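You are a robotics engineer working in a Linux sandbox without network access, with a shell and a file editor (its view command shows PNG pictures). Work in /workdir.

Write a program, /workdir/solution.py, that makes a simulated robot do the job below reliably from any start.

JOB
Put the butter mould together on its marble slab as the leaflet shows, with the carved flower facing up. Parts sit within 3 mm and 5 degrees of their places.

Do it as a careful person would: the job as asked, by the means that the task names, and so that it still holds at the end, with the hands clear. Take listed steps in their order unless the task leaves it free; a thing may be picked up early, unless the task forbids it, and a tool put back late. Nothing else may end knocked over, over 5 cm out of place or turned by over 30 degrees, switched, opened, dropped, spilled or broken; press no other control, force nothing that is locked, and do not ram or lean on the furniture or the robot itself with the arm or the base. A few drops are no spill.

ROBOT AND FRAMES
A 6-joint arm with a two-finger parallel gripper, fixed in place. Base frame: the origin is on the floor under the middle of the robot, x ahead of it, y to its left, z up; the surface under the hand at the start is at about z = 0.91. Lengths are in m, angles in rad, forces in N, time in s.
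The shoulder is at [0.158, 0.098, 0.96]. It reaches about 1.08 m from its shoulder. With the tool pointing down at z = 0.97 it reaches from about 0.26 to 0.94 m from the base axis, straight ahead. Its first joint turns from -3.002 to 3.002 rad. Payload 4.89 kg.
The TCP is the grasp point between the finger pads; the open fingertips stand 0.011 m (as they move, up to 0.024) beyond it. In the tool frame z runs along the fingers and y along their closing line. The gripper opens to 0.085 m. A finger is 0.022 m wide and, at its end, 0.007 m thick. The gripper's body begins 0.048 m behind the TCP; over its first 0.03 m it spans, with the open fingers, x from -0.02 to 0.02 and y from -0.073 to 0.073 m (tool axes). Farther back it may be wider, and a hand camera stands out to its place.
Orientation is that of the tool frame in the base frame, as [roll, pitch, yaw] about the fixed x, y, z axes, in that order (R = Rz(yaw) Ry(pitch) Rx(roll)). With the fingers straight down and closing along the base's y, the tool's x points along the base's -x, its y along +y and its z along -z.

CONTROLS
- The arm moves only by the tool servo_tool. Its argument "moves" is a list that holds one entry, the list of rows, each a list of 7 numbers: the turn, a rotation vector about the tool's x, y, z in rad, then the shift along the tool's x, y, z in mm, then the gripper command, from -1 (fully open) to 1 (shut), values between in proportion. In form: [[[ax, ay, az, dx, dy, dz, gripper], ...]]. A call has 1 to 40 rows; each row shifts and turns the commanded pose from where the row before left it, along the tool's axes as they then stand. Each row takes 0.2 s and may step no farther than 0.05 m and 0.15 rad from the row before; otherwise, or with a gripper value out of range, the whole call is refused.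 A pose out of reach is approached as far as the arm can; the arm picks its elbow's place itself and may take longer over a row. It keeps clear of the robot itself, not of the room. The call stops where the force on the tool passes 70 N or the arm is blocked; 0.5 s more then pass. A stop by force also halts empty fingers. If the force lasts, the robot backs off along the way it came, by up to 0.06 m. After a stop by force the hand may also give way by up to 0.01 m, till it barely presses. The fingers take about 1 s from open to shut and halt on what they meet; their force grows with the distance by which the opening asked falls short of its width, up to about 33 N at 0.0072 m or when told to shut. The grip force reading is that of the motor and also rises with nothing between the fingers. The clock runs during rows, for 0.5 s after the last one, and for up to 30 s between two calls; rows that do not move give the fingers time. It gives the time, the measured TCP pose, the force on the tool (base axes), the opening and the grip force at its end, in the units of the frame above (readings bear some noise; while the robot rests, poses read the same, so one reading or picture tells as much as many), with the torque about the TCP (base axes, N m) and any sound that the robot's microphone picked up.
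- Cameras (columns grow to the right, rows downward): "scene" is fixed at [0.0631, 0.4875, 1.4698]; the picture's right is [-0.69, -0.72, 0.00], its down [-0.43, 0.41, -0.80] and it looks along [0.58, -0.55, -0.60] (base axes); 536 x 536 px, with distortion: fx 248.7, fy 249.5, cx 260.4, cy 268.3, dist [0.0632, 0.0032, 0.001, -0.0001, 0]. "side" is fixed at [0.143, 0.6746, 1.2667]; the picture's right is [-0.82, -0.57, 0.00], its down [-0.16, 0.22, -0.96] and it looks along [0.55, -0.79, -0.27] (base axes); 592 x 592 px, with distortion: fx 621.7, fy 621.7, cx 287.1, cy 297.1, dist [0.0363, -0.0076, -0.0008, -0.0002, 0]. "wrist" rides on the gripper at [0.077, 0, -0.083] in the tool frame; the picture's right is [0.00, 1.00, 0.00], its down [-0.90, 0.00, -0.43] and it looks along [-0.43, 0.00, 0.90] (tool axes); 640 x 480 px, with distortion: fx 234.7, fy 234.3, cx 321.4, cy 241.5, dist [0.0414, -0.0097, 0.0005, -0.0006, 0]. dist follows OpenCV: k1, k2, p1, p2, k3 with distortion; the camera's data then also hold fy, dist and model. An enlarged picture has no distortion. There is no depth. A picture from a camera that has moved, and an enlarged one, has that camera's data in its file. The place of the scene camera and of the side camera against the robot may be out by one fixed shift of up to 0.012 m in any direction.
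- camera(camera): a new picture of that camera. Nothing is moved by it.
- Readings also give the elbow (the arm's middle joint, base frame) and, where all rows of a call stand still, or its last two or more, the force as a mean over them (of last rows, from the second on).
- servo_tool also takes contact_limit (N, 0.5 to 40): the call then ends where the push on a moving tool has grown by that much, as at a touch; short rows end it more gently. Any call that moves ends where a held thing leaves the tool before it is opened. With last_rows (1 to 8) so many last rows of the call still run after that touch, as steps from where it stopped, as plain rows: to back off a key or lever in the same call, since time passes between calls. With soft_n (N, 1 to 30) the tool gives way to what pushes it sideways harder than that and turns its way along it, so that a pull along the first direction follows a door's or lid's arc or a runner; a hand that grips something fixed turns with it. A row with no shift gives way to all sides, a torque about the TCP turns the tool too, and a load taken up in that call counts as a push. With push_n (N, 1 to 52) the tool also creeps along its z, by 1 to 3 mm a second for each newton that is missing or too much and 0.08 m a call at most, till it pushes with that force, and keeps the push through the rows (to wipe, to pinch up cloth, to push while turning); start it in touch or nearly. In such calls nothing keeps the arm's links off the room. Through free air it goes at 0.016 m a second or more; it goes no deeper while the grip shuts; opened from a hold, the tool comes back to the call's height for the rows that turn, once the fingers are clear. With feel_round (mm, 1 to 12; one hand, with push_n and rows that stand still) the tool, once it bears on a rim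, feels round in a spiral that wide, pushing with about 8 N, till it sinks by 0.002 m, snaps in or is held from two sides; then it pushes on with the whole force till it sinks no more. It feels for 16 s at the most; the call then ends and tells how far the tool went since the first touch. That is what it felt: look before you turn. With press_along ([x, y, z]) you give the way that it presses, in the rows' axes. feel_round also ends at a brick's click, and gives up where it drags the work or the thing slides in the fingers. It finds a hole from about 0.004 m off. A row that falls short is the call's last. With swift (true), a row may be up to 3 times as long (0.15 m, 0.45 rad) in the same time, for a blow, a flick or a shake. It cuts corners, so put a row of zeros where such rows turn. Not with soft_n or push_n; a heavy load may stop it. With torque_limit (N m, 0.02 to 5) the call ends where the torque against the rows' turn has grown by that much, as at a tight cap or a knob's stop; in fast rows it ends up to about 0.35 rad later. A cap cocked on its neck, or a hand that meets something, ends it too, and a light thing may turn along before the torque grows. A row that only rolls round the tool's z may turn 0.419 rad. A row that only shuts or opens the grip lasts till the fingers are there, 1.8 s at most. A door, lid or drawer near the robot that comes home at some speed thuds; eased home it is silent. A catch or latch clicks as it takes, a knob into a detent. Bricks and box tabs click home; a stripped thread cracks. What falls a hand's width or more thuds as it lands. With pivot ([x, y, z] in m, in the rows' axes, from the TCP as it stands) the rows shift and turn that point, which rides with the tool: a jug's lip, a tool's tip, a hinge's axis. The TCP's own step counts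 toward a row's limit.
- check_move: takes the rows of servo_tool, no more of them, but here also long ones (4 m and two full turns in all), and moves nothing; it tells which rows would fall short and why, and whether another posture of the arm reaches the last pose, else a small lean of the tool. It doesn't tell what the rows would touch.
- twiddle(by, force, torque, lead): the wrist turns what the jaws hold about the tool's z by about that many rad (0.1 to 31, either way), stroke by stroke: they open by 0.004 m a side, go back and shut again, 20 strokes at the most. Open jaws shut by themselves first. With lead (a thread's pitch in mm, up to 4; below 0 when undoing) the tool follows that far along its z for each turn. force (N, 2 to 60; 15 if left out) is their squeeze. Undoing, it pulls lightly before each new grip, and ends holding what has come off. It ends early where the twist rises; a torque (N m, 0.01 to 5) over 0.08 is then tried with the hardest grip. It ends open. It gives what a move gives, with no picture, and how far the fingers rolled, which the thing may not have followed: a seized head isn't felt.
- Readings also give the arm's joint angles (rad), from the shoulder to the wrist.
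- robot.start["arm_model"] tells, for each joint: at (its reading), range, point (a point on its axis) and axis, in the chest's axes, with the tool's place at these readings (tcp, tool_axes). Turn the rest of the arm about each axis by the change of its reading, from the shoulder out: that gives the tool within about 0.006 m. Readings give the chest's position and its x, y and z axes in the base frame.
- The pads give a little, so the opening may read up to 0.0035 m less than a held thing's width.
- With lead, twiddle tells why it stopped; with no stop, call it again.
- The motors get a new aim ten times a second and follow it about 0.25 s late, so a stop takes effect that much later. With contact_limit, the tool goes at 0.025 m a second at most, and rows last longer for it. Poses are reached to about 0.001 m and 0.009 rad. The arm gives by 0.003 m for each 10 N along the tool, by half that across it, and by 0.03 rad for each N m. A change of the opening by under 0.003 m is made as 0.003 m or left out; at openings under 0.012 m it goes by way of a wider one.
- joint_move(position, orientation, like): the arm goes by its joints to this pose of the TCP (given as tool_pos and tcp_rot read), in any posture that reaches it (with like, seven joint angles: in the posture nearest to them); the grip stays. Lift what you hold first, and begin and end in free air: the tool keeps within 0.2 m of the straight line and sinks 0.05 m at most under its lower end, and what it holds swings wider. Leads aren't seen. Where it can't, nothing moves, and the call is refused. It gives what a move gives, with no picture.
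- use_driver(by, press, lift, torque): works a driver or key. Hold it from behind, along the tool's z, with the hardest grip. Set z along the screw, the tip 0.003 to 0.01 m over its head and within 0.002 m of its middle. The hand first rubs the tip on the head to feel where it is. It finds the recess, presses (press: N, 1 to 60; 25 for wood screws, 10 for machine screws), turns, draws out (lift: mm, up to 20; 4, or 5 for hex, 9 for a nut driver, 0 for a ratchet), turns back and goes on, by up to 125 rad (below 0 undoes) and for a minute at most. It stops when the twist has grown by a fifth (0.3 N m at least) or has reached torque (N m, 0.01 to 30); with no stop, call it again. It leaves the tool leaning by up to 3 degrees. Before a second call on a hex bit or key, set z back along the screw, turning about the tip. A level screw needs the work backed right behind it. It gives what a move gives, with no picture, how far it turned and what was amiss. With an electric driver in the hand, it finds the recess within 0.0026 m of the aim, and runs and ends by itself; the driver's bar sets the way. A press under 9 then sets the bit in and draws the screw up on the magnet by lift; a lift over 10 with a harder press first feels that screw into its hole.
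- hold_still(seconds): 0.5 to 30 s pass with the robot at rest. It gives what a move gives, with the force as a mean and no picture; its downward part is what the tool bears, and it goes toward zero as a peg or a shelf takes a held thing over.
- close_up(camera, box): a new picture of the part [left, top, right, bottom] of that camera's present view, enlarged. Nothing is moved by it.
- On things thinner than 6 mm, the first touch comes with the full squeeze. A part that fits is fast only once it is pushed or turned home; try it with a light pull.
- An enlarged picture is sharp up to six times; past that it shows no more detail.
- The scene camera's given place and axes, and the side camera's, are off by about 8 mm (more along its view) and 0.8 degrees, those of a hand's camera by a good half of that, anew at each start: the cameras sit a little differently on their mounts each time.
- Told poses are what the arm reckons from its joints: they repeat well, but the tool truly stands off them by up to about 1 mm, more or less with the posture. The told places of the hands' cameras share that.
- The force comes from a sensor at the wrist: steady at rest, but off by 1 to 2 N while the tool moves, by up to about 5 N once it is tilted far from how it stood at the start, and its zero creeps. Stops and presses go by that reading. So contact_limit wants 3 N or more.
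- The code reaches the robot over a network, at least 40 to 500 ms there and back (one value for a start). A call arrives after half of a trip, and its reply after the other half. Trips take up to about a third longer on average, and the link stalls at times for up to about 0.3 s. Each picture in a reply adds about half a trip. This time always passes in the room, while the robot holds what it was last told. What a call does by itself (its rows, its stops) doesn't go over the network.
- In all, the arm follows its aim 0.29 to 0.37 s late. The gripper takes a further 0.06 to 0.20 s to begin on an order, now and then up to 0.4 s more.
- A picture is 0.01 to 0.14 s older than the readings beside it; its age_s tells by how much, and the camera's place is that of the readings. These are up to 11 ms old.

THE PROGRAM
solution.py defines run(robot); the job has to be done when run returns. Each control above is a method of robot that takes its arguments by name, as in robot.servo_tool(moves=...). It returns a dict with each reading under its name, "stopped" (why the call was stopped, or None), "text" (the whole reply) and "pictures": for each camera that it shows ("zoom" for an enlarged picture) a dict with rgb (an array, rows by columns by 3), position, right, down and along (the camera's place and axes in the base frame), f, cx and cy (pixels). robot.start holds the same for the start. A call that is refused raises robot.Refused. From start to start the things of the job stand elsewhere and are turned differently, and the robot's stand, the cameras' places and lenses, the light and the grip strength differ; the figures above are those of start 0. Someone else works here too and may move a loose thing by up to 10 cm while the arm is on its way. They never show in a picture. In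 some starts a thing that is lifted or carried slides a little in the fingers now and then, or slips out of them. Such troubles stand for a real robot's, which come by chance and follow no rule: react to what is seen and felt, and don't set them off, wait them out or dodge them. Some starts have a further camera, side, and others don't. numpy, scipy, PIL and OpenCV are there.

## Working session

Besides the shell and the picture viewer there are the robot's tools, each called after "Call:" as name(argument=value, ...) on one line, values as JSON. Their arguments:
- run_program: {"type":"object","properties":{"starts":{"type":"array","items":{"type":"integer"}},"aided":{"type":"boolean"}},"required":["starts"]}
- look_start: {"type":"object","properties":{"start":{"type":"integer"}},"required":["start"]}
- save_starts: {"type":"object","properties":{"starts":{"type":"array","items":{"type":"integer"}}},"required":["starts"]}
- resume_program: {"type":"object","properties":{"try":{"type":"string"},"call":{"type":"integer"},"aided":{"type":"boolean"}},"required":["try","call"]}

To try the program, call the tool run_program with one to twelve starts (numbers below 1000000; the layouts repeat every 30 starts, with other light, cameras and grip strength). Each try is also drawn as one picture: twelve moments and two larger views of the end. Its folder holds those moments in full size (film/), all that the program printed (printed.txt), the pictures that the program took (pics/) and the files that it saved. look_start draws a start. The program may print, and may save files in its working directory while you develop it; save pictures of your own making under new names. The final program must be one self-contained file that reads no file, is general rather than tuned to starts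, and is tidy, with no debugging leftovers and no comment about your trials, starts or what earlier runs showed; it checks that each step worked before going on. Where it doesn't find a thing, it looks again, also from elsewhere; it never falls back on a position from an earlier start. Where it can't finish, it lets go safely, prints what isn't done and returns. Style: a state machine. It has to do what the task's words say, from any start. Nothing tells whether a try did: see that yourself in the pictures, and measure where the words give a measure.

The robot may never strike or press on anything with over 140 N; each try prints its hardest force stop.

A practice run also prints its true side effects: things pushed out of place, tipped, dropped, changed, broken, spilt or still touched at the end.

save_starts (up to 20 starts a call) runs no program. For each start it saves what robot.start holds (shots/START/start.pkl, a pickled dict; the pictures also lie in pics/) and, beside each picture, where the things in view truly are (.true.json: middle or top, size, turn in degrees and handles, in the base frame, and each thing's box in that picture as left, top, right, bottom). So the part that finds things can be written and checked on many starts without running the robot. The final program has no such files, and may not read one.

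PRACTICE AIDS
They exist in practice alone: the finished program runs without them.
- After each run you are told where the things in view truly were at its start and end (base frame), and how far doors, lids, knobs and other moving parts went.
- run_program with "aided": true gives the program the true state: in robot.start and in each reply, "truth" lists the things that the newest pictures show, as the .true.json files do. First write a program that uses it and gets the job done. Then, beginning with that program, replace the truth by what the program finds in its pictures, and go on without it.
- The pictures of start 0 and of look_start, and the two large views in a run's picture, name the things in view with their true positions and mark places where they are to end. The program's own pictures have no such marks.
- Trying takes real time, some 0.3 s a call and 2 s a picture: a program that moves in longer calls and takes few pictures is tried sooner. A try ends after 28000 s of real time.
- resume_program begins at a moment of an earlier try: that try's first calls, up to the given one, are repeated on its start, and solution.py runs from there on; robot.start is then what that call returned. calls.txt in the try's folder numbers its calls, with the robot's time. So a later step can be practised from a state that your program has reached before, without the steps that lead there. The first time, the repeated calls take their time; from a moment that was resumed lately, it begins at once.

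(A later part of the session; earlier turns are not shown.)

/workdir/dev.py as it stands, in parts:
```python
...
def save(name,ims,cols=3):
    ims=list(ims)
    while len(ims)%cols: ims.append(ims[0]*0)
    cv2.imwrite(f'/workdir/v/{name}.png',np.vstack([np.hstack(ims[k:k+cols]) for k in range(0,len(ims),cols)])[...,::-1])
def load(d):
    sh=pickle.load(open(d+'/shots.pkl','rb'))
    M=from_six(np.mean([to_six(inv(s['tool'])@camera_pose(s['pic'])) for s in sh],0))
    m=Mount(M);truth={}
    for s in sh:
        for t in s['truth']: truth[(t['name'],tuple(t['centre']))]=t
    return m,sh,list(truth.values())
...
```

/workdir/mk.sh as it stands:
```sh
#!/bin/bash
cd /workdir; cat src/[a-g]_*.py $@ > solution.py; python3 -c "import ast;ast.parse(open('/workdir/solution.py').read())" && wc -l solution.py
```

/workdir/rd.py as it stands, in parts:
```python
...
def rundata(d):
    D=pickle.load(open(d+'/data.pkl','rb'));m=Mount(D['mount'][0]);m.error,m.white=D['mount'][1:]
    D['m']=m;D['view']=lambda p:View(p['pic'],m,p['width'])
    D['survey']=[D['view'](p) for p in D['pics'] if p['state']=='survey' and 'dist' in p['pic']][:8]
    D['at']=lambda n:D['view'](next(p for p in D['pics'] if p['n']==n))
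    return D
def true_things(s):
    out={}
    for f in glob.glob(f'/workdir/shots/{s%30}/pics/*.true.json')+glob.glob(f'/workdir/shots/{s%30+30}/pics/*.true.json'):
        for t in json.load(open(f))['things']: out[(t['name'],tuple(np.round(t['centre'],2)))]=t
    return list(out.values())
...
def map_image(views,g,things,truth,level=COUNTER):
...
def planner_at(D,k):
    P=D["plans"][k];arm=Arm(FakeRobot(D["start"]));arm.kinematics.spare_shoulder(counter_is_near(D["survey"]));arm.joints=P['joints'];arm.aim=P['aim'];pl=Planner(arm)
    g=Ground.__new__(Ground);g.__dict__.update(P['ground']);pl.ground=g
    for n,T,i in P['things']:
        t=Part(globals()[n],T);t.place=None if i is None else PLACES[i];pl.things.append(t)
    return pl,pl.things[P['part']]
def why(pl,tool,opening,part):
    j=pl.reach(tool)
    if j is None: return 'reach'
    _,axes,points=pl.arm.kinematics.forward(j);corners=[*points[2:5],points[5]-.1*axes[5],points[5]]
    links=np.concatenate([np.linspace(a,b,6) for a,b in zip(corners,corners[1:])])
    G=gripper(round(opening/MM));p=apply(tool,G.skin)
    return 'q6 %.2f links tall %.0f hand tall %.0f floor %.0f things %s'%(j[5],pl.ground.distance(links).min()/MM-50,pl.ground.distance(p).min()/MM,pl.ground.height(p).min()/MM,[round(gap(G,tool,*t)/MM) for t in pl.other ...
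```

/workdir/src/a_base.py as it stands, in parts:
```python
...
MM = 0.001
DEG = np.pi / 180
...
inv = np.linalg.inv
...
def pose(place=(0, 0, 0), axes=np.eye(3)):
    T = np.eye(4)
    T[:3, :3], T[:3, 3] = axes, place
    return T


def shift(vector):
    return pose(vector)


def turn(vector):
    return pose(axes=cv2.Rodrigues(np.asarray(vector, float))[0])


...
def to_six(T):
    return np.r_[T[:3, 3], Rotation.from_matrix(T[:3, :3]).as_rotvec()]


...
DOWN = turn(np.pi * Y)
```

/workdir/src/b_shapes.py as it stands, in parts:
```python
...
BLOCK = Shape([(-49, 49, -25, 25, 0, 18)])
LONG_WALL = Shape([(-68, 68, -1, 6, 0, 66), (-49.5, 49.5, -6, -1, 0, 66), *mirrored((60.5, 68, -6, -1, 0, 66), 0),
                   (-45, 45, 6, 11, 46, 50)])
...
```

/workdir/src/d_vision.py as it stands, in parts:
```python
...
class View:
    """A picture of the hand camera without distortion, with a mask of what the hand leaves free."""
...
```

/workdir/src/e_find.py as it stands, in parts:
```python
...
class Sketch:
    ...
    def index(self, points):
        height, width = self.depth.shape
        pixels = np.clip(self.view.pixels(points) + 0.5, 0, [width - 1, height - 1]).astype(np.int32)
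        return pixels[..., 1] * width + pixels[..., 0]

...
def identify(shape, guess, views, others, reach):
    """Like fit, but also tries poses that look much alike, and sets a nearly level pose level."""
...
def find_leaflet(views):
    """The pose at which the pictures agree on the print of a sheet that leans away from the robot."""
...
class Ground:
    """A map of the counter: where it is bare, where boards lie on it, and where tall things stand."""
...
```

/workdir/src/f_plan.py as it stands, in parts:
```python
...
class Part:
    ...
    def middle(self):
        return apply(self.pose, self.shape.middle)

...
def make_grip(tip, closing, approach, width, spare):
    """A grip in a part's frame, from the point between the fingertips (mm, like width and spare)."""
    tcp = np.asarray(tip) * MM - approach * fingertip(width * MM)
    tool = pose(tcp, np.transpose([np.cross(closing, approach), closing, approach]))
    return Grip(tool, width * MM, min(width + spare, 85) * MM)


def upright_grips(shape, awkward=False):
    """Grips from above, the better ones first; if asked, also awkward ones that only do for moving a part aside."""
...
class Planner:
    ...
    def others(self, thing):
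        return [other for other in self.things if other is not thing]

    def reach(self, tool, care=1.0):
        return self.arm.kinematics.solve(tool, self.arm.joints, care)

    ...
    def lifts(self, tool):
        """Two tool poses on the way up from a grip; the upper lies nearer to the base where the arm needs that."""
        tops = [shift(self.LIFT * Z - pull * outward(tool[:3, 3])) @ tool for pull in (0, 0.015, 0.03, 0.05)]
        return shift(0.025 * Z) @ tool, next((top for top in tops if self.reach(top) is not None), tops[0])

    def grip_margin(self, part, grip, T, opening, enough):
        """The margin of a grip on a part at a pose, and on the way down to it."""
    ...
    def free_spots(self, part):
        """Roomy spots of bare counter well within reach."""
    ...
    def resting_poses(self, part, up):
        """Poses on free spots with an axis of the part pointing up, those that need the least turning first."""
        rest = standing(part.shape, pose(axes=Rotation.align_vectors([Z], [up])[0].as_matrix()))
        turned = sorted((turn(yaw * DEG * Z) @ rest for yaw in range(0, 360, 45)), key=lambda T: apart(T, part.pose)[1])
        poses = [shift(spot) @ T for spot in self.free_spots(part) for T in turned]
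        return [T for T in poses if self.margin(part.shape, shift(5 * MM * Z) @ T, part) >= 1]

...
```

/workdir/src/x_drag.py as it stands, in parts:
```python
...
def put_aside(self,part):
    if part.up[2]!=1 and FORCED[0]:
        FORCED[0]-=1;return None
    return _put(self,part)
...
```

```bash
cd /workdir && ./mk.sh && cat dev.py && cat > t84.py <<'EOF'
from rd import *
D=rundata('runs/031_start84')
ns=[p['n'] for p in D['plans']];print(ns)
k=ns.index(242)
pl,part=planner_at(D,k)
print('leaflet',pl.ground.leaflet[:3,3])
rows=[]
for g in upright_grips(part.shape,True):
    tool=part.pose@g.tool
    if pl.reach(tool) is None: 
        continue
    m=pl.grip_margin(part,g,part.pose,g.opening,-5)
    low,top=pl.lifts(tool)
    rows.append((m,np.round(to_six(g.tool@inv(DOWN))*np.r_[[1000]*3,[57.3]*3]).tolist(),round(g.opening*1000),why(pl,tool,g.opening,part),pl.reach(low) is not None,pl.reach(top) is not None))
for r in sorted(rows,key=lambda r:-r[0])[:45]: print('%.2f'%r[0],*r[1:])
things=[(t.shape,t.pose) for t in pl.things]
from PIL import Image
Image.fromarray(map_image(D['survey'],pl.ground,things,true_things(84))).save('m84.png')
EOF
python3 t84.py
```

```text
1586 solution.py
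import pickle,glob,time,sys
for _f in('a_base','b_shapes','c_arm','d_vision','e_find'):
    try: _src=open(f'/workdir/src/{_f}.py').read()
    except FileNotFoundError: continue
    exec(compile(_src,_f,'exec'))
np.set_printoptions(precision=2,suppress=True,linewidth=200)
def draw(view,items,scale=1):
    img=cv2.resize(np.clip(view.rgb,0,255).astype(np.uint8),None,fx=scale,fy=scale,interpolation=cv2.INTER_CUBIC)
    for shape,T in items:
        ok=~shape.hides(shape.points+1e-4*(shape.faces_a+shape.faces_b),apply(inv(T),view.pose[:3,3]))
        for u in view.project(apply(T,shape.points[ok])):
            if np.abs(u).max()<5000: cv2.circle(img,tuple(np.round(((u+.5)*scale-.5)*16).astype(int)),8,(0,255,0),-1,cv2.LINE_AA,4)
    cs,_=cv2.findContours(cv2.resize(view.free,None,fx=scale,fy=scale),cv2.RETR_LIST,cv2.CHAIN_APPROX_NONE);cv2.drawContours(img,cs,-1,(255,0,255),1)
    return img
def save(name,ims,cols=3):
    ims=list(ims)
    while len(ims)%cols: ims.append(ims[0]*0)
    cv2.imwrite(f'/workdir/v/{name}.png',np.vstack([np.hstack(ims[k:k+cols]) for k in range(0,len(ims),cols)])[...,::-1])
def load(d):
    sh=pickle.load(open(d+'/shots.pkl','rb'))
    M=from_six(np.mean([to_six(inv(s['tool'])@camera_pose(s['pic'])) for s in sh],0))
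    m=Mount(M);truth={}
    for s in sh:
        for t in s['truth']: truth[(t['name'],tuple(t['centre']))]=t
    return m,sh,list(truth.values())
SETS=sorted(glob.glob('/workdir/runs/00[78]_start*'))
NAMES={'marble slab':SLAB,'carved flower block':BLOCK,'long mould wall':LONG_WALL,'short mould wall':SHORT_WALL,'mould collar':COLLAR,'butter presser':PRESSER}
def truth_poses(t):
    """candidate poses for a truth item"""
    s=NAMES[t['name']];out=[]
    yaw=t['yaw']*DEG+(np.pi/2 if s is SHORT_WALL else 0)
    if t['tilt']>45: Rs=[turn(yaw*Z)@turn(k*np.pi/2*X) for k in(1,-1)]+[turn((yaw+np.pi)*Z)@turn(k*np.pi/2*X) for k in(1,-1)]
    else: Rs=[turn(yaw*Z)]
    return s,[shift(t['centre'])@R@shift(-s.middle) for R in Rs]
def getset(d):
    m,sh,truth=load(d); m.error=pickle.load(open(d+'/X.pkl','rb'))
    m.balance([View(s['pic'],m,s['width']) for s in sh if s['name']=='survey'])
    return m,[View(s['pic'],m,s['width']) for s in sh if s['name']=='survey'],[t for t in truth if t['name'] in NAMES]

def match(shape,T,truth):
    c=apply(T,shape.middle)
    ts=[t for t in truth if NAMES[t['name']] is shape]
    if not ts: return None
    t=min(ts,key=lambda t:norm(c-t['centre']))
    yaw=t['yaw']*DEG+(np.pi/2 if shape is SHORT_WALL else 0)
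    dy=(np.degrees(np.arctan2(T[1,0],T[0,0])-yaw)+90)%180-90
    return (c-t['centre'])/MM,dy,np.degrees(np.arccos(T[2,2])),t['tilt']
LABEL={v:k for k,v in NAMES.items()}
for _f in('f_plan','g_job'): exec(compile(open(f'/workdir/src/{_f}.py').read(),_f,'exec'))
DATA=sorted(glob.glob('/workdir/runs/01[01]_start*'),key=lambda d:int(d.split('start')[1]))
def getdata(d):
    D=pickle.load(open(d+'/data.pkl','rb'));m=Mount(D['mount'][0]);m.error,m.white=D['mount'][1:]
    D['m']=m;D['things']=[(globals()[n],T) for n,T in D['things']];D['truth']=[t for t in D['truth'] if t['name'] in NAMES]
    D['view']=lambda k:View(D['shots'][k]['pic'],m,D['shots'][k]['width'])
    return D
def full_err(shape,T,truth):
    c=apply(T,shape.middle);t=min([t for t in truth if NAMES[t['name']] is shape],key=lambda t:norm(c-t['centre']))
    yaw=t['yaw']*DEG+(np.pi/2 if shape is SHORT_WALL else np.pi);per=360 if shape is LONG_WALL else 180
    return (c-t['centre'])/MM,(np.degrees(np.arctan2(T[1,0],T[0,0])-yaw)+per/2)%per-per/2,np.degrees(np.arccos(abs(T[2,2]) if shape is SHORT_WALL else T[2,2]))-t['tilt']
[30, 59, 80, 99, 125, 157, 177, 196, 216, 242, 261, 288, 316, 343, 369]
leaflet [ 0.99 -0.15  0.91]
1.99 [-17.0, 0.0, 81.0, 69.0, -0.0, -166.0] 28 q6 -1.89 links tall 30 hand tall 42 floor 57 things [30, 30, 30, 30, 30, 60, 35] True True
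1.99 [-17.0, 0.0, 81.0, 69.0, -0.0, -166.0] 20 q6 -1.89 links tall 30 hand tall 42 floor 57 things [30, 30, 30, 30, 30, 60, 35] True True
1.99 [-17.0, 0.0, 81.0, -0.0, -45.0, -0.0] 28 q6 1.25 links tall 30 hand tall 42 floor 57 things [30, 30, 30, 30, 30, 17, 27] True True
1.99 [-17.0, 0.0, 81.0, -0.0, -45.0, -0.0] 20 q6 1.25 links tall 30 hand tall 42 floor 57 things [30, 30, 30, 30, 30, 17, 27] True True
1.12 [35.0, 0.0, 77.0, 90.0, -0.0, -156.0] 20 q6 -2.03 links tall 38 hand tall 17 floor 57 things [30, 30, 30, 30, 30, 71, 25] True True
1.07 [35.0, 0.0, 77.0, 90.0, -0.0, -156.0] 28 q6 -2.03 links tall 38 hand tall 16 floor 57 things [30, 30, 30, 30, 30, 71, 25] True True
0.93 [-37.0, 0.0, 81.0, 69.0, -0.0, -166.0] 28 q6 -1.86 links tall 14 hand tall 28 floor 57 things [30, 30, 30, 30, 30, 46, 38] True True
0.93 [-37.0, 0.0, 81.0, 69.0, -0.0, -166.0] 20 q6 -1.86 links tall 14 hand tall 28 floor 57 things [30, 30, 30, 30, 30, 46, 38] True True
0.93 [-37.0, 0.0, 81.0, -0.0, -45.0, -0.0] 28 q6 1.28 links tall 14 hand tall 28 floor 57 things [30, 30, 30, 30, 30, 5, 38] True True
0.93 [-37.0, 0.0, 81.0, -0.0, -45.0, -0.0] 20 q6 1.28 links tall 14 hand tall 28 floor 57 things [30, 30, 30, 30, 30, 5, 38] True True
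0.53 [11.0, 0.0, 77.0, 90.0, -0.0, -156.0] 28 q6 -1.99 links tall 16 hand tall 8 floor 57 things [30, 30, 30, 30, 30, 49, 13] True True
0.53 [11.0, 0.0, 77.0, 90.0, -0.0, -156.0] 20 q6 -1.99 links tall 16 hand tall 8 floor 57 things [30, 30, 30, 30, 30, 49, 13] True True
0.26 [-49.0, 0.0, 81.0, 69.0, -0.0, -166.0] 28 q6 -1.84 links tall 4 hand tall 19 floor 57 things [30, 30, 30, 30, 30, 39, 30] True True
0.26 [-49.0, 0.0, 81.0, 69.0, -0.0, -166.0] 20 q6 -1.84 links tall 4 hand tall 19 floor 57 things [30, 30, 30, 30, 30, 39, 30] True True
0.26 [-49.0, 0.0, 81.0, -0.0, -45.0, -0.0] 28 q6 1.30 links tall 4 hand tall 19 floor 57 things [30, 30, 30, 30, 30, 6, 30] True True
0.26 [-49.0, 0.0, 81.0, -0.0, -45.0, -0.0] 20 q6 1.30 links tall 4 hand tall 19 floor 57 things [30, 30, 30, 30, 30, 6, 30] True True
-0.27 [-1.0, 0.0, 77.0, 90.0, -0.0, -156.0] 28 q6 -1.96 links tall 5 hand tall -4 floor 57 things [30, 30, 30, 30, 30, 39, 7] True True
-0.27 [-1.0, 0.0, 77.0, 90.0, -0.0, -156.0] 20 q6 -1.96 links tall 5 hand tall -4 floor 57 things [30, 30, 30, 30, 30, 39, 7] True True
-0.86 [-73.0, 0.0, 81.0, 69.0, -0.0, -166.0] 28 q6 -1.80 links tall -13 hand tall 3 floor 57 things [30, 30, 30, 30, 30, 35, 17] True True
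-0.86 [-73.0, 0.0, 81.0, 69.0, -0.0, -166.0] 20 q6 -1.80 links tall -13 hand tall 3 floor 57 things [30, 30, 30, 30, 30, 35, 17] True True
-0.86 [-73.0, 0.0, 81.0, -0.0, -45.0, -0.0] 28 q6 1.34 links tall -13 hand tall 3 floor 57 things [30, 30, 30, 30, 30, 23, 17] True True
-0.86 [-73.0, 0.0, 81.0, -0.0, -45.0, -0.0] 20 q6 1.34 links tall -13 hand tall 3 floor 57 things [30, 30, 30, 30, 30, 23, 17] True True
-1.73 [-21.0, 0.0, 77.0, 90.0, -0.0, -156.0] 28 q6 -1.92 links tall -14 hand tall -26 floor 57 things [30, 30, 30, 30, 30, 27, 9] True True
-1.73 [-21.0, 0.0, 77.0, 90.0, -0.0, -156.0] 20 q6 -1.92 links tall -14 hand tall -26 floor 57 things [30, 30, 30, 30, 30, 27, 9] True True
-1.92 [-1.0, 0.0, 77.0, -0.0, -60.0, -0.0] 28 q6 1.18 links tall 5 hand tall -4 floor 35 things [30, 30, 30, 30, 30, 3, -8] True True
-1.92 [-1.0, 0.0, 77.0, -0.0, -60.0, -0.0] 20 q6 1.18 links tall 5 hand tall -4 floor 35 things [30, 30, 30, 30, 30, 3, -8] True True
-2.32 [-41.0, 0.0, 77.0, 90.0, -0.0, -156.0] 28 q6 -1.88 links tall -33 hand tall -35 floor 57 things [30, 30, 30, 30, 30, 17, 23] True True
-2.32 [-41.0, 0.0, 77.0, 90.0, -0.0, -156.0] 20 q6 -1.88 links tall -33 hand tall -35 floor 57 things [30, 30, 30, 30, 30, 17, 23] True True
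-2.50 [-21.0, 0.0, 77.0, -0.0, -60.0, -0.0] 28 q6 1.22 links tall -14 hand tall -26 floor 35 things [30, 30, 30, 30, 30, -10, 10] True True
-2.50 [-21.0, 0.0, 77.0, -0.0, -60.0, -0.0] 20 q6 1.22 links tall -14 hand tall -26 floor 35 things [30, 30, 30, 30, 30, -10, 10] True True
-2.50 [-41.0, 0.0, 77.0, -0.0, -60.0, -0.0] 28 q6 1.26 links tall -33 hand tall -35 floor 35 things [30, 30, 30, 30, 30, -10, 23] True True
-2.50 [-41.0, 0.0, 77.0, -0.0, -60.0, -0.0] 20 q6 1.26 links tall -33 hand tall -35 floor 35 things [30, 30, 30, 30, 30, -10, 23] True True
-2.93 [-53.0, 0.0, 77.0, -0.0, -60.0, -0.0] 28 q6 1.29 links tall -44 hand tall -38 floor 35 things [30, 30, 30, 30, 30, -10, 17] True True
-2.93 [-53.0, 0.0, 77.0, -0.0, -60.0, -0.0] 20 q6 1.29 links tall -44 hand tall -38 floor 35 things [30, 30, 30, 30, 30, -10, 17] True True
-2.93 [-53.0, 0.0, 77.0, 90.0, -0.0, -156.0] 28 q6 -1.86 links tall -44 hand tall -38 floor 57 things [30, 30, 30, 30, 30, 11, 17] True True
-2.93 [-53.0, 0.0, 77.0, 90.0, -0.0, -156.0] 20 q6 -1.86 links tall -44 hand tall -38 floor 57 things [30, 30, 30, 30, 30, 11, 17] True True
-3.68 [35.0, -0.0, 77.0, -0.0, -60.0, -0.0] 28 q6 1.11 links tall 39 hand tall 16 floor 35 things [30, 30, 30, 30, 30, 39, -15] True True
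-3.68 [35.0, -0.0, 77.0, -0.0, -60.0, -0.0] 20 q6 1.11 links tall 39 hand tall 17 floor 35 things [30, 30, 30, 30, 30, 39, -15] True True
-3.68 [11.0, -0.0, 77.0, -0.0, -60.0, -0.0] 28 q6 1.15 links tall 16 hand tall 8 floor 35 things [30, 30, 30, 30, 30, 15, -15] True True
-3.68 [11.0, -0.0, 77.0, -0.0, -60.0, -0.0] 20 q6 1.15 links tall 16 hand tall 8 floor 35 things [30, 30, 30, 30, 30, 15, -15] True True
-4.67 [-77.0, 0.0, 77.0, -0.0, -60.0, -0.0] 28 q6 1.34 links tall -70 hand tall -48 floor 35 things [30, 30, 30, 30, 30, 5, 6] True True
-4.67 [-77.0, 0.0, 77.0, -0.0, -60.0, -0.0] 20 q6 1.34 links tall -70 hand tall -48 floor 35 things [30, 30, 30, 30, 30, 5, 6] True True
-4.67 [-77.0, 0.0, 77.0, 90.0, -0.0, -156.0] 28 q6 -1.80 links tall -70 hand tall -48 floor 57 things [30, 30, 30, 30, 30, 6, 6] True True
-4.67 [-77.0, 0.0, 77.0, 90.0, -0.0, -156.0] 20 q6 -1.80 links tall -70 hand tall -48 floor 57 things [30, 30, 30, 30, 30, 6, 6] True True
-inf [3.0, -0.0, 81.0, -0.0, -45.0, -0.0] 28 q6 1.22 links tall 47 hand tall 32 floor 57 things [30, 30, 30, 30, 30, 31, 12] False True
```

```bash
cd /workdir && cat runs/030_start84/pics/102_zoom.json; echo; cat runs/030_start84/pics/005_wrist.json; echo; sed -n 95,112p runs/030_start84/calls.txt | cut -c1-200; ls runs/030_start84/pics/*.png | xargs -n1 basename | tr '\n' ' '
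```

```text
{"position": [0.8945, -0.1391, 1.3044], "right": [0.6596, -0.6985, 0.2776], "down": [-0.7512, -0.6234, 0.2167], "along": [0.0217, -0.3514, -0.936], "f": 1138.4, "cx": 264.1, "cy": 331.7, "age_s": 0.044}
{"position": [0.7202, -0.2784, 1.3035], "right": [-1.0, -0.0007, -0.0028], "down": [-0.0019, 0.9024, 0.4309], "along": [0.0023, 0.4309, -0.9024], "f": 234.7, "cx": 321.4, "cy": 241.5, "fy": 234.3, "dist": [0.0414, -0.0097, 0.0005, -0.0006, 0], "model": "radial", "age_s": 0.043}
95 242.2 s camera
96 246.6 s servo_tool
97 246.7 s camera
98 251.7 s servo_tool
99 251.7 s camera
100 254.7 s servo_tool
101 254.8 s camera
102 257.3 s servo_tool
103 257.4 s camera
104 283.6 s servo_tool
105 283.7 s close_up
106 286.4 s servo_tool
107 286.5 s close_up
108 292.6 s servo_tool
109 293.6 s servo_tool
110 294.7 s servo_tool
111 303.5 s servo_tool
112 306.8 s servo_tool
000_scene.png 000_side.png 000_wrist.png 005_wrist.png 007_wrist.png 010_wrist.png 012_wrist.png 015_wrist.png 017_wrist.png 020_wrist.png 022_wrist.png 025_zoom.png 028_zoom.png 030_zoom.png 033_zoom.png 036_zoom.png 038_zoom.png 041_zoom.png 043_zoom.png 051_zoom.png 052_zoom.png 054_zoom.png 055_zoom.png 063_zoom.png 065_zoom.png 068_zoom.png 070_zoom.png 074_zoom.png 076_zoom.png 084_zoom.png 085_zoom.png 087_zoom.png 088_zoom.png 095_zoom.png 098_zoom.png 100_zoom.png 102_zoom.png 110_wrist.png 112_wrist.png 114_wrist.png 116_wrist.png 119_wrist.png 121_wrist.png 123_wrist.png 125_wrist.png 128_zoom.png 130_zoom.png 137_wrist.png 139_wrist.png 141_wrist.png 143_wrist.png 146_wrist.png 148_wrist.png 150_wrist.png 153_zoom.png 155_zoom.png 162_wrist.png 164_wrist.png 166_wrist.png 168_wrist.png 170_wrist.png 173_wrist.png 175_wrist.png 177_wrist.png 180_zoom.png 182_zoom.png 184_zoom.png 186_zoom.png 193_zoom.png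 200_zoom.png 203_zoom.png 206_zoom.png 208_zoom.png 215_zoom.png 216_zoom.png 218_zoom.png 219_zoom.png 225_zoom.png 227_zoom.png 230_zoom.png 232_zoom.png 235_zoom.png 237_zoom.png 244_zoom.png 245_zoom.png 247_zoom.png 248_zoom.png 256_zoom.png 258_zoom.png 260_zoom.png 262_zoom.png 266_zoom.png 268_zoom.png 274_zoom.png 275_zoom.png 277_zoom.png 278_zoom.png 286_zoom.png 288_zoom.png 290_zoom.png 292_zoom.png 295_zoom.png 298_zoom.png 304_zoom.png 305_zoom.png 307_zoom.png 308_zoom.png 314_zoom.png 316_zoom.png 319_zoom.png 321_zoom.png 324_zoom.png 326_zoom.png 332_zoom.png 333_zoom.png 335_zoom.png 336_zoom.png 339_zoom.png 340_zoom.png 347_zoom.png 349_zoom.png 
```

```bash
cd /workdir && mkdir -p v && cat > t84b.py <<'EOF'
from rd import *
from PIL import Image
D=rundata('runs/031_start84');m=D['m']
def pic(n,kind,w):
    p=json.load(open(f'runs/030_start84/pics/{n:03d}_{kind}.json'));p['rgb']=np.array(Image.open(f'runs/030_start84/pics/{n:03d}_{kind}.png').convert('RGB'))
    return View(p,m,w)
S=[[5,7,10,12,15,17,20,22],[110,112,114,116,119,121,123,125],[137,139,141,143,146,148,150],[162,164,166,168,170,173,175,177]]
I=[(100,102),(128,130),(153,155),(180,182)]
ns=[p['n'] for p in D['plans']]
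ims=[]
for k,(s,i) in enumerate(zip(S,I)):
    pl,part=planner_at(D,ns.index(242))
    views=[pic(n,'wrist',.085) for n in s]
    things=list(pl.things)
    if k==0:
        pl0,_=planner_at(D,0);things=pl0.things
    leaf=find_leaflet(views)
    pl.ground=Ground(views,things,leaf)
    iv=[pic(n,'zoom',.019 if k==0 else .085) for n in i]
    seen=identify(part.shape,part.pose,iv,pl.others(part),7*MM);part.pose=seen.pose
    print(k,'leaflet',leaf[:3,3]/MM,'wall',part.middle/MM,seen.share,part.pose[:3,:3].round(2).tolist())
    rows=[]
    for g in upright_grips(part.shape,True):
        tool=part.pose@g.tool
        if pl.reach(tool) is None: continue
        mm=pl.grip_margin(part,g,part.pose,g.opening,-5)
        low,top=pl.lifts(tool)
        rows.append((mm,np.round(to_six(g.tool@inv(DOWN))*np.r_[[1000]*3,[57.3]*3]).tolist(),round(g.opening*1000),why(pl,tool,g.opening,part),pl.reach(low) is not None,pl.reach(top) is not None))
    for r in sorted(rows,key=lambda r:-r[0])[:12:2]: print('   %.2f'%r[0],*r[1:])
    print('   spots',pl.free_spots(part),len(pl.resting_poses(part,Z)),'aside',pl.put_aside(part) is not None)
    ims.append(cv2.resize(map_image(views,pl.ground,[(t.shape,t.pose) for t in things],true_things(84)),None,fx=.6,fy=.6,interpolation=cv2.INTER_AREA))
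save('m84',ims,2)
EOF
python3 t84b.py
```

```text
0 leaflet [ 992. -188.  910.] wall [ 942.73 -260.23  954.82] 0.9391675276119383 [[-0.0, 1.0, -0.0], [-1.0, -0.0, 0.0], [0.0, 0.0, 1.0]]
   -0.31 [-37.0, 0.0, 81.0, 69.0, -0.0, -166.0] 28 q6 -1.86 links tall -5 hand tall 2 floor 58 things [30, 30, 30, 30, 30, 47, 39] True True
   -0.31 [-37.0, 0.0, 81.0, -0.0, -45.0, -0.0] 28 q6 1.28 links tall -5 hand tall 2 floor 58 things [30, 30, 30, 30, 30, 6, 39] True True
   -0.40 [35.0, 0.0, 77.0, 90.0, -0.0, -156.0] 28 q6 -2.03 links tall 12 hand tall -6 floor 58 things [30, 30, 30, 30, 30, 71, 26] True True
   -0.83 [-49.0, 0.0, 81.0, 69.0, -0.0, -166.0] 28 q6 -1.84 links tall -12 hand tall -6 floor 58 things [30, 30, 30, 30, 30, 40, 31] True True
   -0.83 [-49.0, 0.0, 81.0, -0.0, -45.0, -0.0] 28 q6 1.30 links tall -12 hand tall -6 floor 58 things [30, 30, 30, 30, 30, 7, 31] True True
   -1.79 [-73.0, 0.0, 81.0, 69.0, -0.0, -166.0] 28 q6 -1.80 links tall -27 hand tall -17 floor 58 things [30, 30, 30, 30, 30, 35, 18] True True
   spots [array([0.5 , 0.14, 0.91]), array([ 0.44, -0.1 ,  0.91]), array([0.52, 0.24, 0.91])] 24 aside False
1 leaflet [ 990. -182.  910.] wall [ 942.67 -260.08  954.14] 0.972926527695012 [[-0.0, 1.0, -0.0], [-1.0, -0.0, -0.0], [-0.0, 0.0, 1.0]]
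   0.71 [-17.0, 0.0, 81.0, 69.0, -0.0, -166.0] 28 q6 -1.89 links tall 11 hand tall 17 floor 57 things [30, 30, 30, 30, 30, 60, 35] True True
   0.71 [-17.0, 0.0, 81.0, -0.0, -45.0, -0.0] 28 q6 1.25 links tall 11 hand tall 17 floor 57 things [30, 30, 30, 30, 30, 17, 27] True True
   -0.13 [35.0, 0.0, 77.0, 90.0, -0.0, -156.0] 28 q6 -2.03 links tall 14 hand tall -2 floor 57 things [30, 30, 30, 30, 30, 71, 25] True True
   -0.23 [-37.0, 0.0, 81.0, 69.0, -0.0, -166.0] 28 q6 -1.86 links tall -3 hand tall 3 floor 57 things [30, 30, 30, 30, 30, 46, 39] True True
   -0.23 [-37.0, 0.0, 81.0, -0.0, -45.0, -0.0] 28 q6 1.28 links tall -3 hand tall 3 floor 57 things [30, 30, 30, 30, 30, 5, 39] True True
   -0.70 [-49.0, 0.0, 81.0, 69.0, -0.0, -166.0] 28 q6 -1.84 links tall -11 hand tall -2 floor 57 things [30, 30, 30, 30, 30, 39, 30] True True
   spots [array([0.5 , 0.14, 0.91]), array([ 0.44, -0.1 ,  0.91]), array([0.52, 0.24, 0.91])] 24 aside True
2 leaflet [ 988. -124.  910.] wall [ 942.58 -260.14  954.81] 0.9459572288934742 [[-0.0, 1.0, -0.0], [-1.0, -0.0, 0.0], [0.0, 0.0, 1.0]]
   2.29 [-37.0, 0.0, 81.0, 69.0, -0.0, -166.0] 28 q6 -1.86 links tall 34 hand tall 44 floor 58 things [30, 30, 30, 30, 30, 46, 39] True True
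   2.07 [-17.0, 0.0, 81.0, -0.0, -45.0, -0.0] 20 q6 1.25 links tall 51 hand tall 31 floor 57 things [30, 30, 30, 30, 30, 17, 27] True True
   1.98 [-17.0, 0.0, 81.0, -0.0, -45.0, -0.0] 28 q6 1.25 links tall 51 hand tall 30 floor 58 things [30, 30, 30, 30, 30, 17, 27] True True
   1.59 [-49.0, 0.0, 81.0, 69.0, -0.0, -166.0] 28 q6 -1.84 links tall 24 hand tall 36 floor 58 things [30, 30, 30, 30, 30, 40, 31] True True
   1.59 [-49.0, 0.0, 81.0, -0.0, -45.0, -0.0] 28 q6 1.30 links tall 24 hand tall 36 floor 58 things [30, 30, 30, 30, 30, 7, 31] True True
   1.45 [-37.0, 0.0, 81.0, -0.0, -45.0, -0.0] 28 q6 1.28 links tall 34 hand tall 44 floor 58 things [30, 30, 30, 30, 30, 6, 39] True True
   spots [array([0.5 , 0.14, 0.91]), array([ 0.44, -0.1 ,  0.91]), array([0.52, 0.24, 0.91])] 24 aside True
3 leaflet [ 990. -150.  910.] wall [ 942.33 -260.1   954.36] 0.9715413620485379 [[-0.0, 1.0, -0.0], [-1.0, -0.0, -0.0], [-0.0, 0.0, 1.0]]
   1.93 [-17.0, 0.0, 81.0, 69.0, -0.0, -166.0] 28 q6 -1.89 links tall 29 hand tall 41 floor 57 things [30, 30, 30, 30, 30, 60, 35] True True
   1.93 [-17.0, 0.0, 81.0, -0.0, -45.0, -0.0] 28 q6 1.25 links tall 29 hand tall 41 floor 57 things [30, 30, 30, 30, 30, 17, 27] True True
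   1.30 [35.0, 0.0, 77.0, 90.0, -0.0, -156.0] 20 q6 -2.03 links tall 37 hand tall 20 floor 57 things [30, 30, 30, 30, 30, 71, 25] True True
   0.85 [-37.0, 0.0, 81.0, 69.0, -0.0, -166.0] 28 q6 -1.86 links tall 13 hand tall 27 floor 57 things [30, 30, 30, 30, 30, 46, 39] True True
   0.85 [-37.0, 0.0, 81.0, -0.0, -45.0, -0.0] 28 q6 1.28 links tall 13 hand tall 27 floor 57 things [30, 30, 30, 30, 30, 5, 39] True True
   0.40 [11.0, 0.0, 77.0, 90.0, -0.0, -156.0] 28 q6 -1.99 links tall 15 hand tall 6 floor 57 things [30, 30, 30, 30, 30, 49, 13] True True
   spots [array([0.5 , 0.14, 0.91]), array([ 0.44, -0.1 ,  0.91]), array([0.52, 0.24, 0.91])] 24 aside True
```

```bash
cd /workdir && cat > tl.py <<'EOF'
from rd import *
for s in range(30):
    ts=[t for t in true_things(s) if 'leaflet' in t['name'] or 'assembly' in t['name'] or 'sheet' in t['name']]
    print(s,[(t['name'],np.round(t['centre'],3).tolist(),np.round(t['size'],3).tolist(),t['yaw'],t.get('tilt')) for t in ts])
print(sorted({t['name'] for s in range(30) for t in true_things(s)}))
EOF
python3 tl.py | cut -c1-900; ls runs/*/data.pkl | wc -l
```

```text
0 []
1 []
2 []
3 []
4 []
5 []
6 []
7 []
8 []
9 []
10 []
11 []
12 []
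13 []
14 []
15 []
16 []
17 []
18 []
19 []
20 []
21 []
22 []
23 []
24 []
25 []
26 []
27 []
28 []
29 []
['bread bin', 'bread bin lid', 'butter presser', 'butter print board', 'butter wall board', 'carved flower block', 'dog treat', 'long mould wall', 'marble slab', 'mould collar', 'short mould wall', 'spice jar', 'yellow cone']
103
```

View /workdir/v/m84.png

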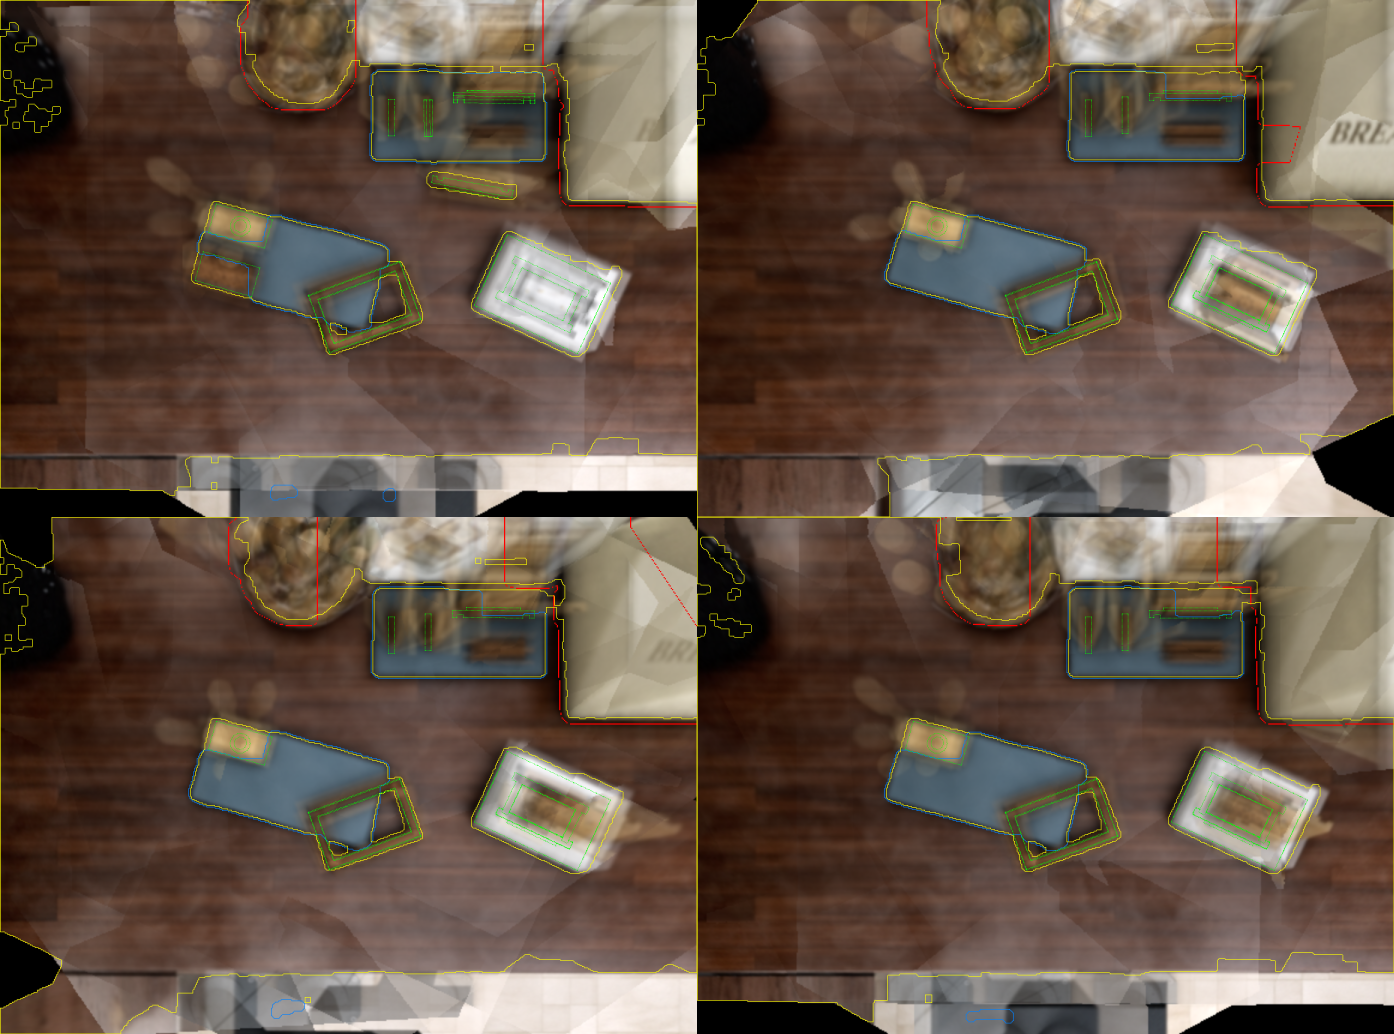

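```bash
cd /workdir && cat > t84c.py <<'EOF'
exec(open('t84b.py').read().split("ims=[]")[0])
k=0
pl,part=planner_at(D,ns.index(242))
views=[pic(n,'wrist',.085) for n in S[0]]
things=planner_at(D,0)[0].things
leaf=find_leaflet(views);pl.ground=Ground(views,things,leaf)
iv=[pic(n,'zoom',.019) for n in I[0]]
part.pose=identify(part.shape,part.pose,iv,pl.others(part),7*MM).pose
print(pl.arm.kinematics.limits)
print([ (t['name'],np.round(t['centre'],3),np.round(t['size'],3)) for s in (28,) for t in true_things(s) if 'jar' in t['name'] or 'bin' in t['name']])
xs=(-56,-44,-32,-20,-10,0,10,20,32,44,56)
for margin in (0.3,0.2):
  pl.arm.kinematics.MARGINS[2]=margin
  print('elbow margin',margin,xs)
  for pitch in (25,30,34,38,41,45,49,53,57,60):
    row=[]
    for x in xs:
        best=-9
        for sgn in (1,):
            p=-pitch*DEG
            g=make_grip(np.array((x,0,55.5))+11*abs(np.sin(p))*Z,-Y,-np.cos(p)*Z-np.sin(p)*X,12,16)
            for side in (0,np.pi):
              for flip in (1,-1):
                g2=make_grip(np.array((x*(1 if side==0 else -1),0,55.5))+11*abs(np.sin(p))*Z,-Y,-np.cos(p)*Z-np.sin(p*flip)*X,12,16)
                g2=g2._replace(tool=turn(side*Z)@g2.tool)
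                best=max(best,pl.grip_margin(part,g2,part.pose,g2.opening,-9))
        row.append('%5.1f'%best if best>-9 else '    .')
    print(pitch,*row)
EOF
python3 t84c.py; python3 -c "
from PIL import Image
a=Image.open('/workdir/runs/030_start84/pics/000_side.png').convert('RGB');b=Image.open('/workdir/runs/030_start84/pics/015_wrist.png').convert('RGB')
c=Image.new('RGB',(a.width+b.width,max(a.height,b.height)));c.paste(a,(0,0));c.paste(b,(a.width,0));c.save('/workdir/v/car.png')"
```

```text
[[-1.67  2.97]
 [-1.66  1.95]
 [ 0.03  2.86]
 [-1.15  4.76]
 [-2.97  2.97]
 [-3.05  3.05]]
[]
elbow margin 0.3 (-56, -44, -32, -20, -10, 0, 10, 20, 32, 44, 56)
25     .     .     .     .     .     .     .     .     .     .     .
30     .     .     .     .     .     .     .     .     .     .     .
34     .     .     .     .     .     .     .     .     .     .     .
38     .     .     .     .     .     .     .     .     .     .     .
41     .     .     .     .     .     .     .     .     .     .     .
45  -1.8  -1.4  -0.8  -0.3   0.2     .     .     .     .     .     .
49  -2.8  -2.4  -1.8  -1.4  -1.0  -0.4   0.1   0.5   1.1   1.6     .
53  -3.5  -3.0  -2.9  -2.5  -2.0  -1.5  -0.9  -0.4  -0.1   0.2   0.7
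57  -4.2  -3.9  -3.7  -3.1  -2.7  -2.2  -1.8  -1.6  -1.2  -0.9   0.0
60  -4.7  -4.7  -4.2  -3.4  -3.0  -2.7  -2.5  -2.3  -2.0  -1.3  -0.4
elbow margin 0.2 (-56, -44, -32, -20, -10, 0, 10, 20, 32, 44, 56)
25     .     .     .     .     .     .     .     .     .     .     .
30     .     .     .     .     .     .     .     .     .     .     .
34     .     .     .     .     .     .     .     .     .     .     .
38  -0.2   0.5     .     .     .     .     .     .     .     .     .
41  -0.8  -0.3   0.2   0.8   1.3   1.8   2.3     .     .     .     .
45  -1.8  -1.4  -0.8  -0.3   0.2   0.6   1.1   1.7   2.3   2.9     .
49  -2.8  -2.4  -1.8  -1.4  -1.0  -0.4   0.1   0.5   1.1   1.6   2.1
53  -3.5  -3.0  -2.9  -2.5  -2.0  -1.5  -0.9  -0.4  -0.1   0.2   0.7
57  -4.2  -3.9  -3.7  -3.1  -2.7  -2.2  -1.8  -1.6  -1.2  -0.9   0.0
60  -4.7  -4.7  -4.2  -3.4  -3.0  -2.7  -2.5  -2.3  -2.0  -1.3  -0.4
```

View /workdir/v/car.png

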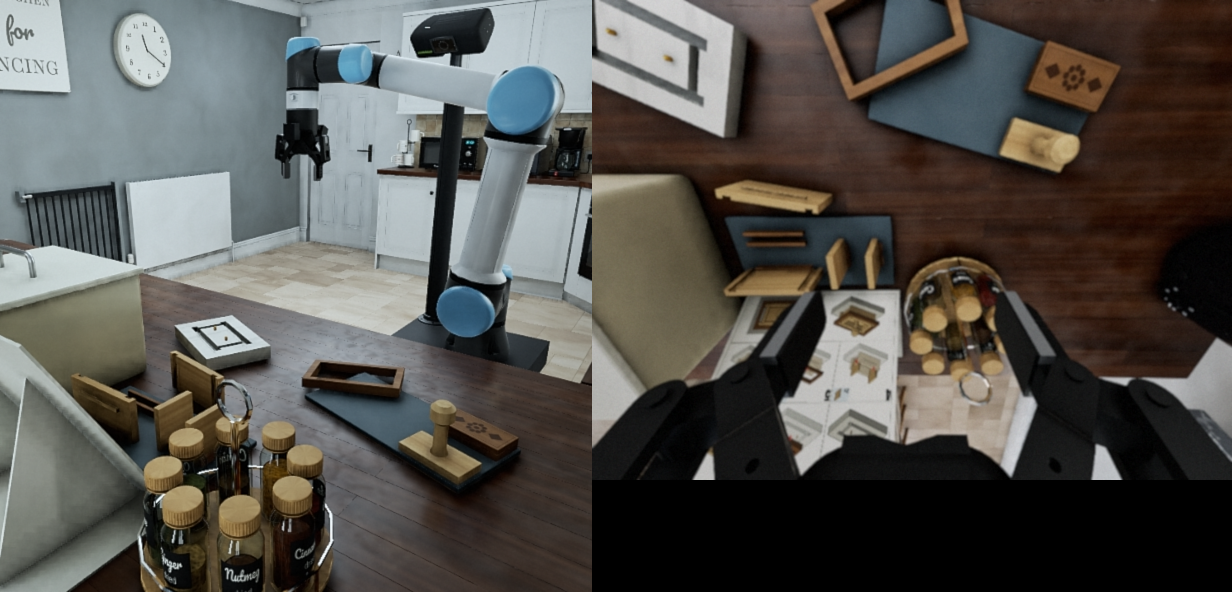

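```bash
cd /workdir && cp -r src src_old6 && cat > tfar.py <<'EOF'
from rd import *
import re
seen=set()
for d in sorted(glob.glob('runs/0[12][0-9]_start*')+glob.glob('runs/031*'),reverse=True):
    s=int(d.split('start')[1])
    if s%30 in seen or int(d[5:8])<17 or int(d[5:8]) in (22,23,27): continue
    try:
        D=rundata(d);pl,_=planner_at(D,0)
    except Exception as e: continue
    if len(D['survey'])<8 or len(pl.things)<8: continue
    seen.add(s%30)
    leaf=find_leaflet(D['survey'])
    out=[]
    # the long wall standing farthest out, with the other long wall and the block taken away
    walls=sorted([t for t in pl.things if t.shape is LONG_WALL],key=lambda t:-t.middle[0])
    part=walls[0];all_things=list(pl.things)
    for dy in (-.04,0,.04):
        pl.ground=Ground(D['survey'],all_things,shift(dy*Y)@leaf)
        pl.things=[t for t in all_things if t is not walls[1] and t.shape is not BLOCK]
        best=-9;n=0
        for g in upright_grips(part.shape,True):
            m=pl.grip_margin(part,g,part.pose,g.opening,0.0)
            best=max(best,m);n+=m>0.5
            if n>=16: break
        out.append('%.1f/%d'%(best,n))
    print(s%30,d,(part.middle/MM).round(),'leaf',(leaf[:2,3]/MM).round(),*out,flush=True)
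print('missing',set(range(30))-seen)
EOF
timeout 550 python3 tfar.py > far_old.txt; sort -n far_old.txt
```

```text
0 runs/024_start60 [911. -39. 953.] leaf [992. -40.] 4.3/16 4.3/16 4.3/16
missing set()
1 runs/024_start61 [ 772. -118.  943.] leaf [990. -46.] 7.5/16 7.5/16 7.5/16
2 runs/024_start62 [ 794. -102.  953.] leaf [900. -46.] 5.2/16 5.2/16 5.2/16
3 runs/029_start63 [ 640. -127.  951.] leaf [908. -90.] 7.5/16 7.5/16 7.5/16
4 runs/024_start64 [ 760. -116.  954.] leaf [894. -32.] 5.1/16 5.1/16 5.1/16
5 runs/024_start65 [ 748. -222.  953.] leaf [894. -98.] 2.6/16 2.6/16 2.6/16
6 runs/024_start66 [ 764. -168.  942.] leaf [1032. -142.] 7.5/16 7.5/16 7.5/16
7 runs/024_start67 [ 943. -110.  953.] leaf [992. -32.] 2.0/8 2.6/8 1.6/8
8 runs/025_start68 [ 776. -163.  952.] leaf [908. -82.] 5.1/16 5.1/16 5.1/16
9 runs/025_start69 [ 868. -112.  954.] leaf [992. -36.] 4.9/16 4.9/16 4.9/16
10 runs/025_start70 [ 823. -124.  952.] leaf [946. -30.] 4.5/16 4.5/16 4.5/16
11 runs/025_start71 [776.   8. 944.] leaf [990. -48.] 7.5/16 7.5/16 7.5/16
12 runs/025_start72 [934.  32. 953.] leaf [1044.  -58.] 6.0/16 6.0/16 6.0/16
13 runs/025_start73 [813.  68. 943.] leaf [ 992. -136.] 4.3/16 4.3/16 4.3/16
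14 runs/025_start74 [ 927. -122.  953.] leaf [992. -32.] 0.7/16 2.6/16 3.1/16
15 runs/029_start75 [ 808. -115.  953.] leaf [892. -50.] 4.3/16 4.7/16 4.7/16
16 runs/028_start76 [873. -93. 952.] leaf [958. -38.] 4.4/16 5.1/16 5.1/16
17 runs/026_start77 [ 859. -144.  952.] leaf [962. -94.] 4.7/16 4.7/16 4.7/16
18 runs/026_start78 [892. -61. 954.] leaf [942.   0.] 2.7/16 4.0/16 4.0/16
19 runs/026_start79 [ 853. -127.  954.] leaf [940. -40.] 4.4/16 4.4/16 4.4/16
20 runs/026_start80 [824. 265. 944.] leaf [992.  -8.] 2.0/16 2.0/16 2.0/16
21 runs/026_start81 [ 892. -160.  953.] leaf [940. -92.] 2.8/16 2.6/16 2.6/16
22 runs/026_start82 [791.   9. 954.] leaf [892.  10.] 5.9/16 5.9/16 5.9/16
23 runs/026_start83 [798.  20. 944.] leaf [1062.  -88.] 7.5/16 7.5/16 7.5/16
24 runs/031_start84 [ 941. -261.  953.] leaf [ 992. -188.] -9.0/0 -9.0/0 0.7/2
25 runs/019_start25 [ 868. -214.  954.] leaf [ 990. -138.] 3.6/16 3.6/16 3.6/16
26 runs/019_start26 [ 942. -110.  954.] leaf [1006.  -36.] 2.5/12 2.5/12 2.5/16
27 runs/019_start27 [749.  12. 943.] leaf [942. -22.] 7.4/16 7.5/16 7.5/16
28 runs/021_start28 [ 767. -109.  953.] leaf [920. -30.] 4.8/16 4.8/16 4.8/16
29 runs/021_start29 [ 843. -160.  953.] leaf [896. -92.] 4.2/16 4.2/16 4.2/16
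```

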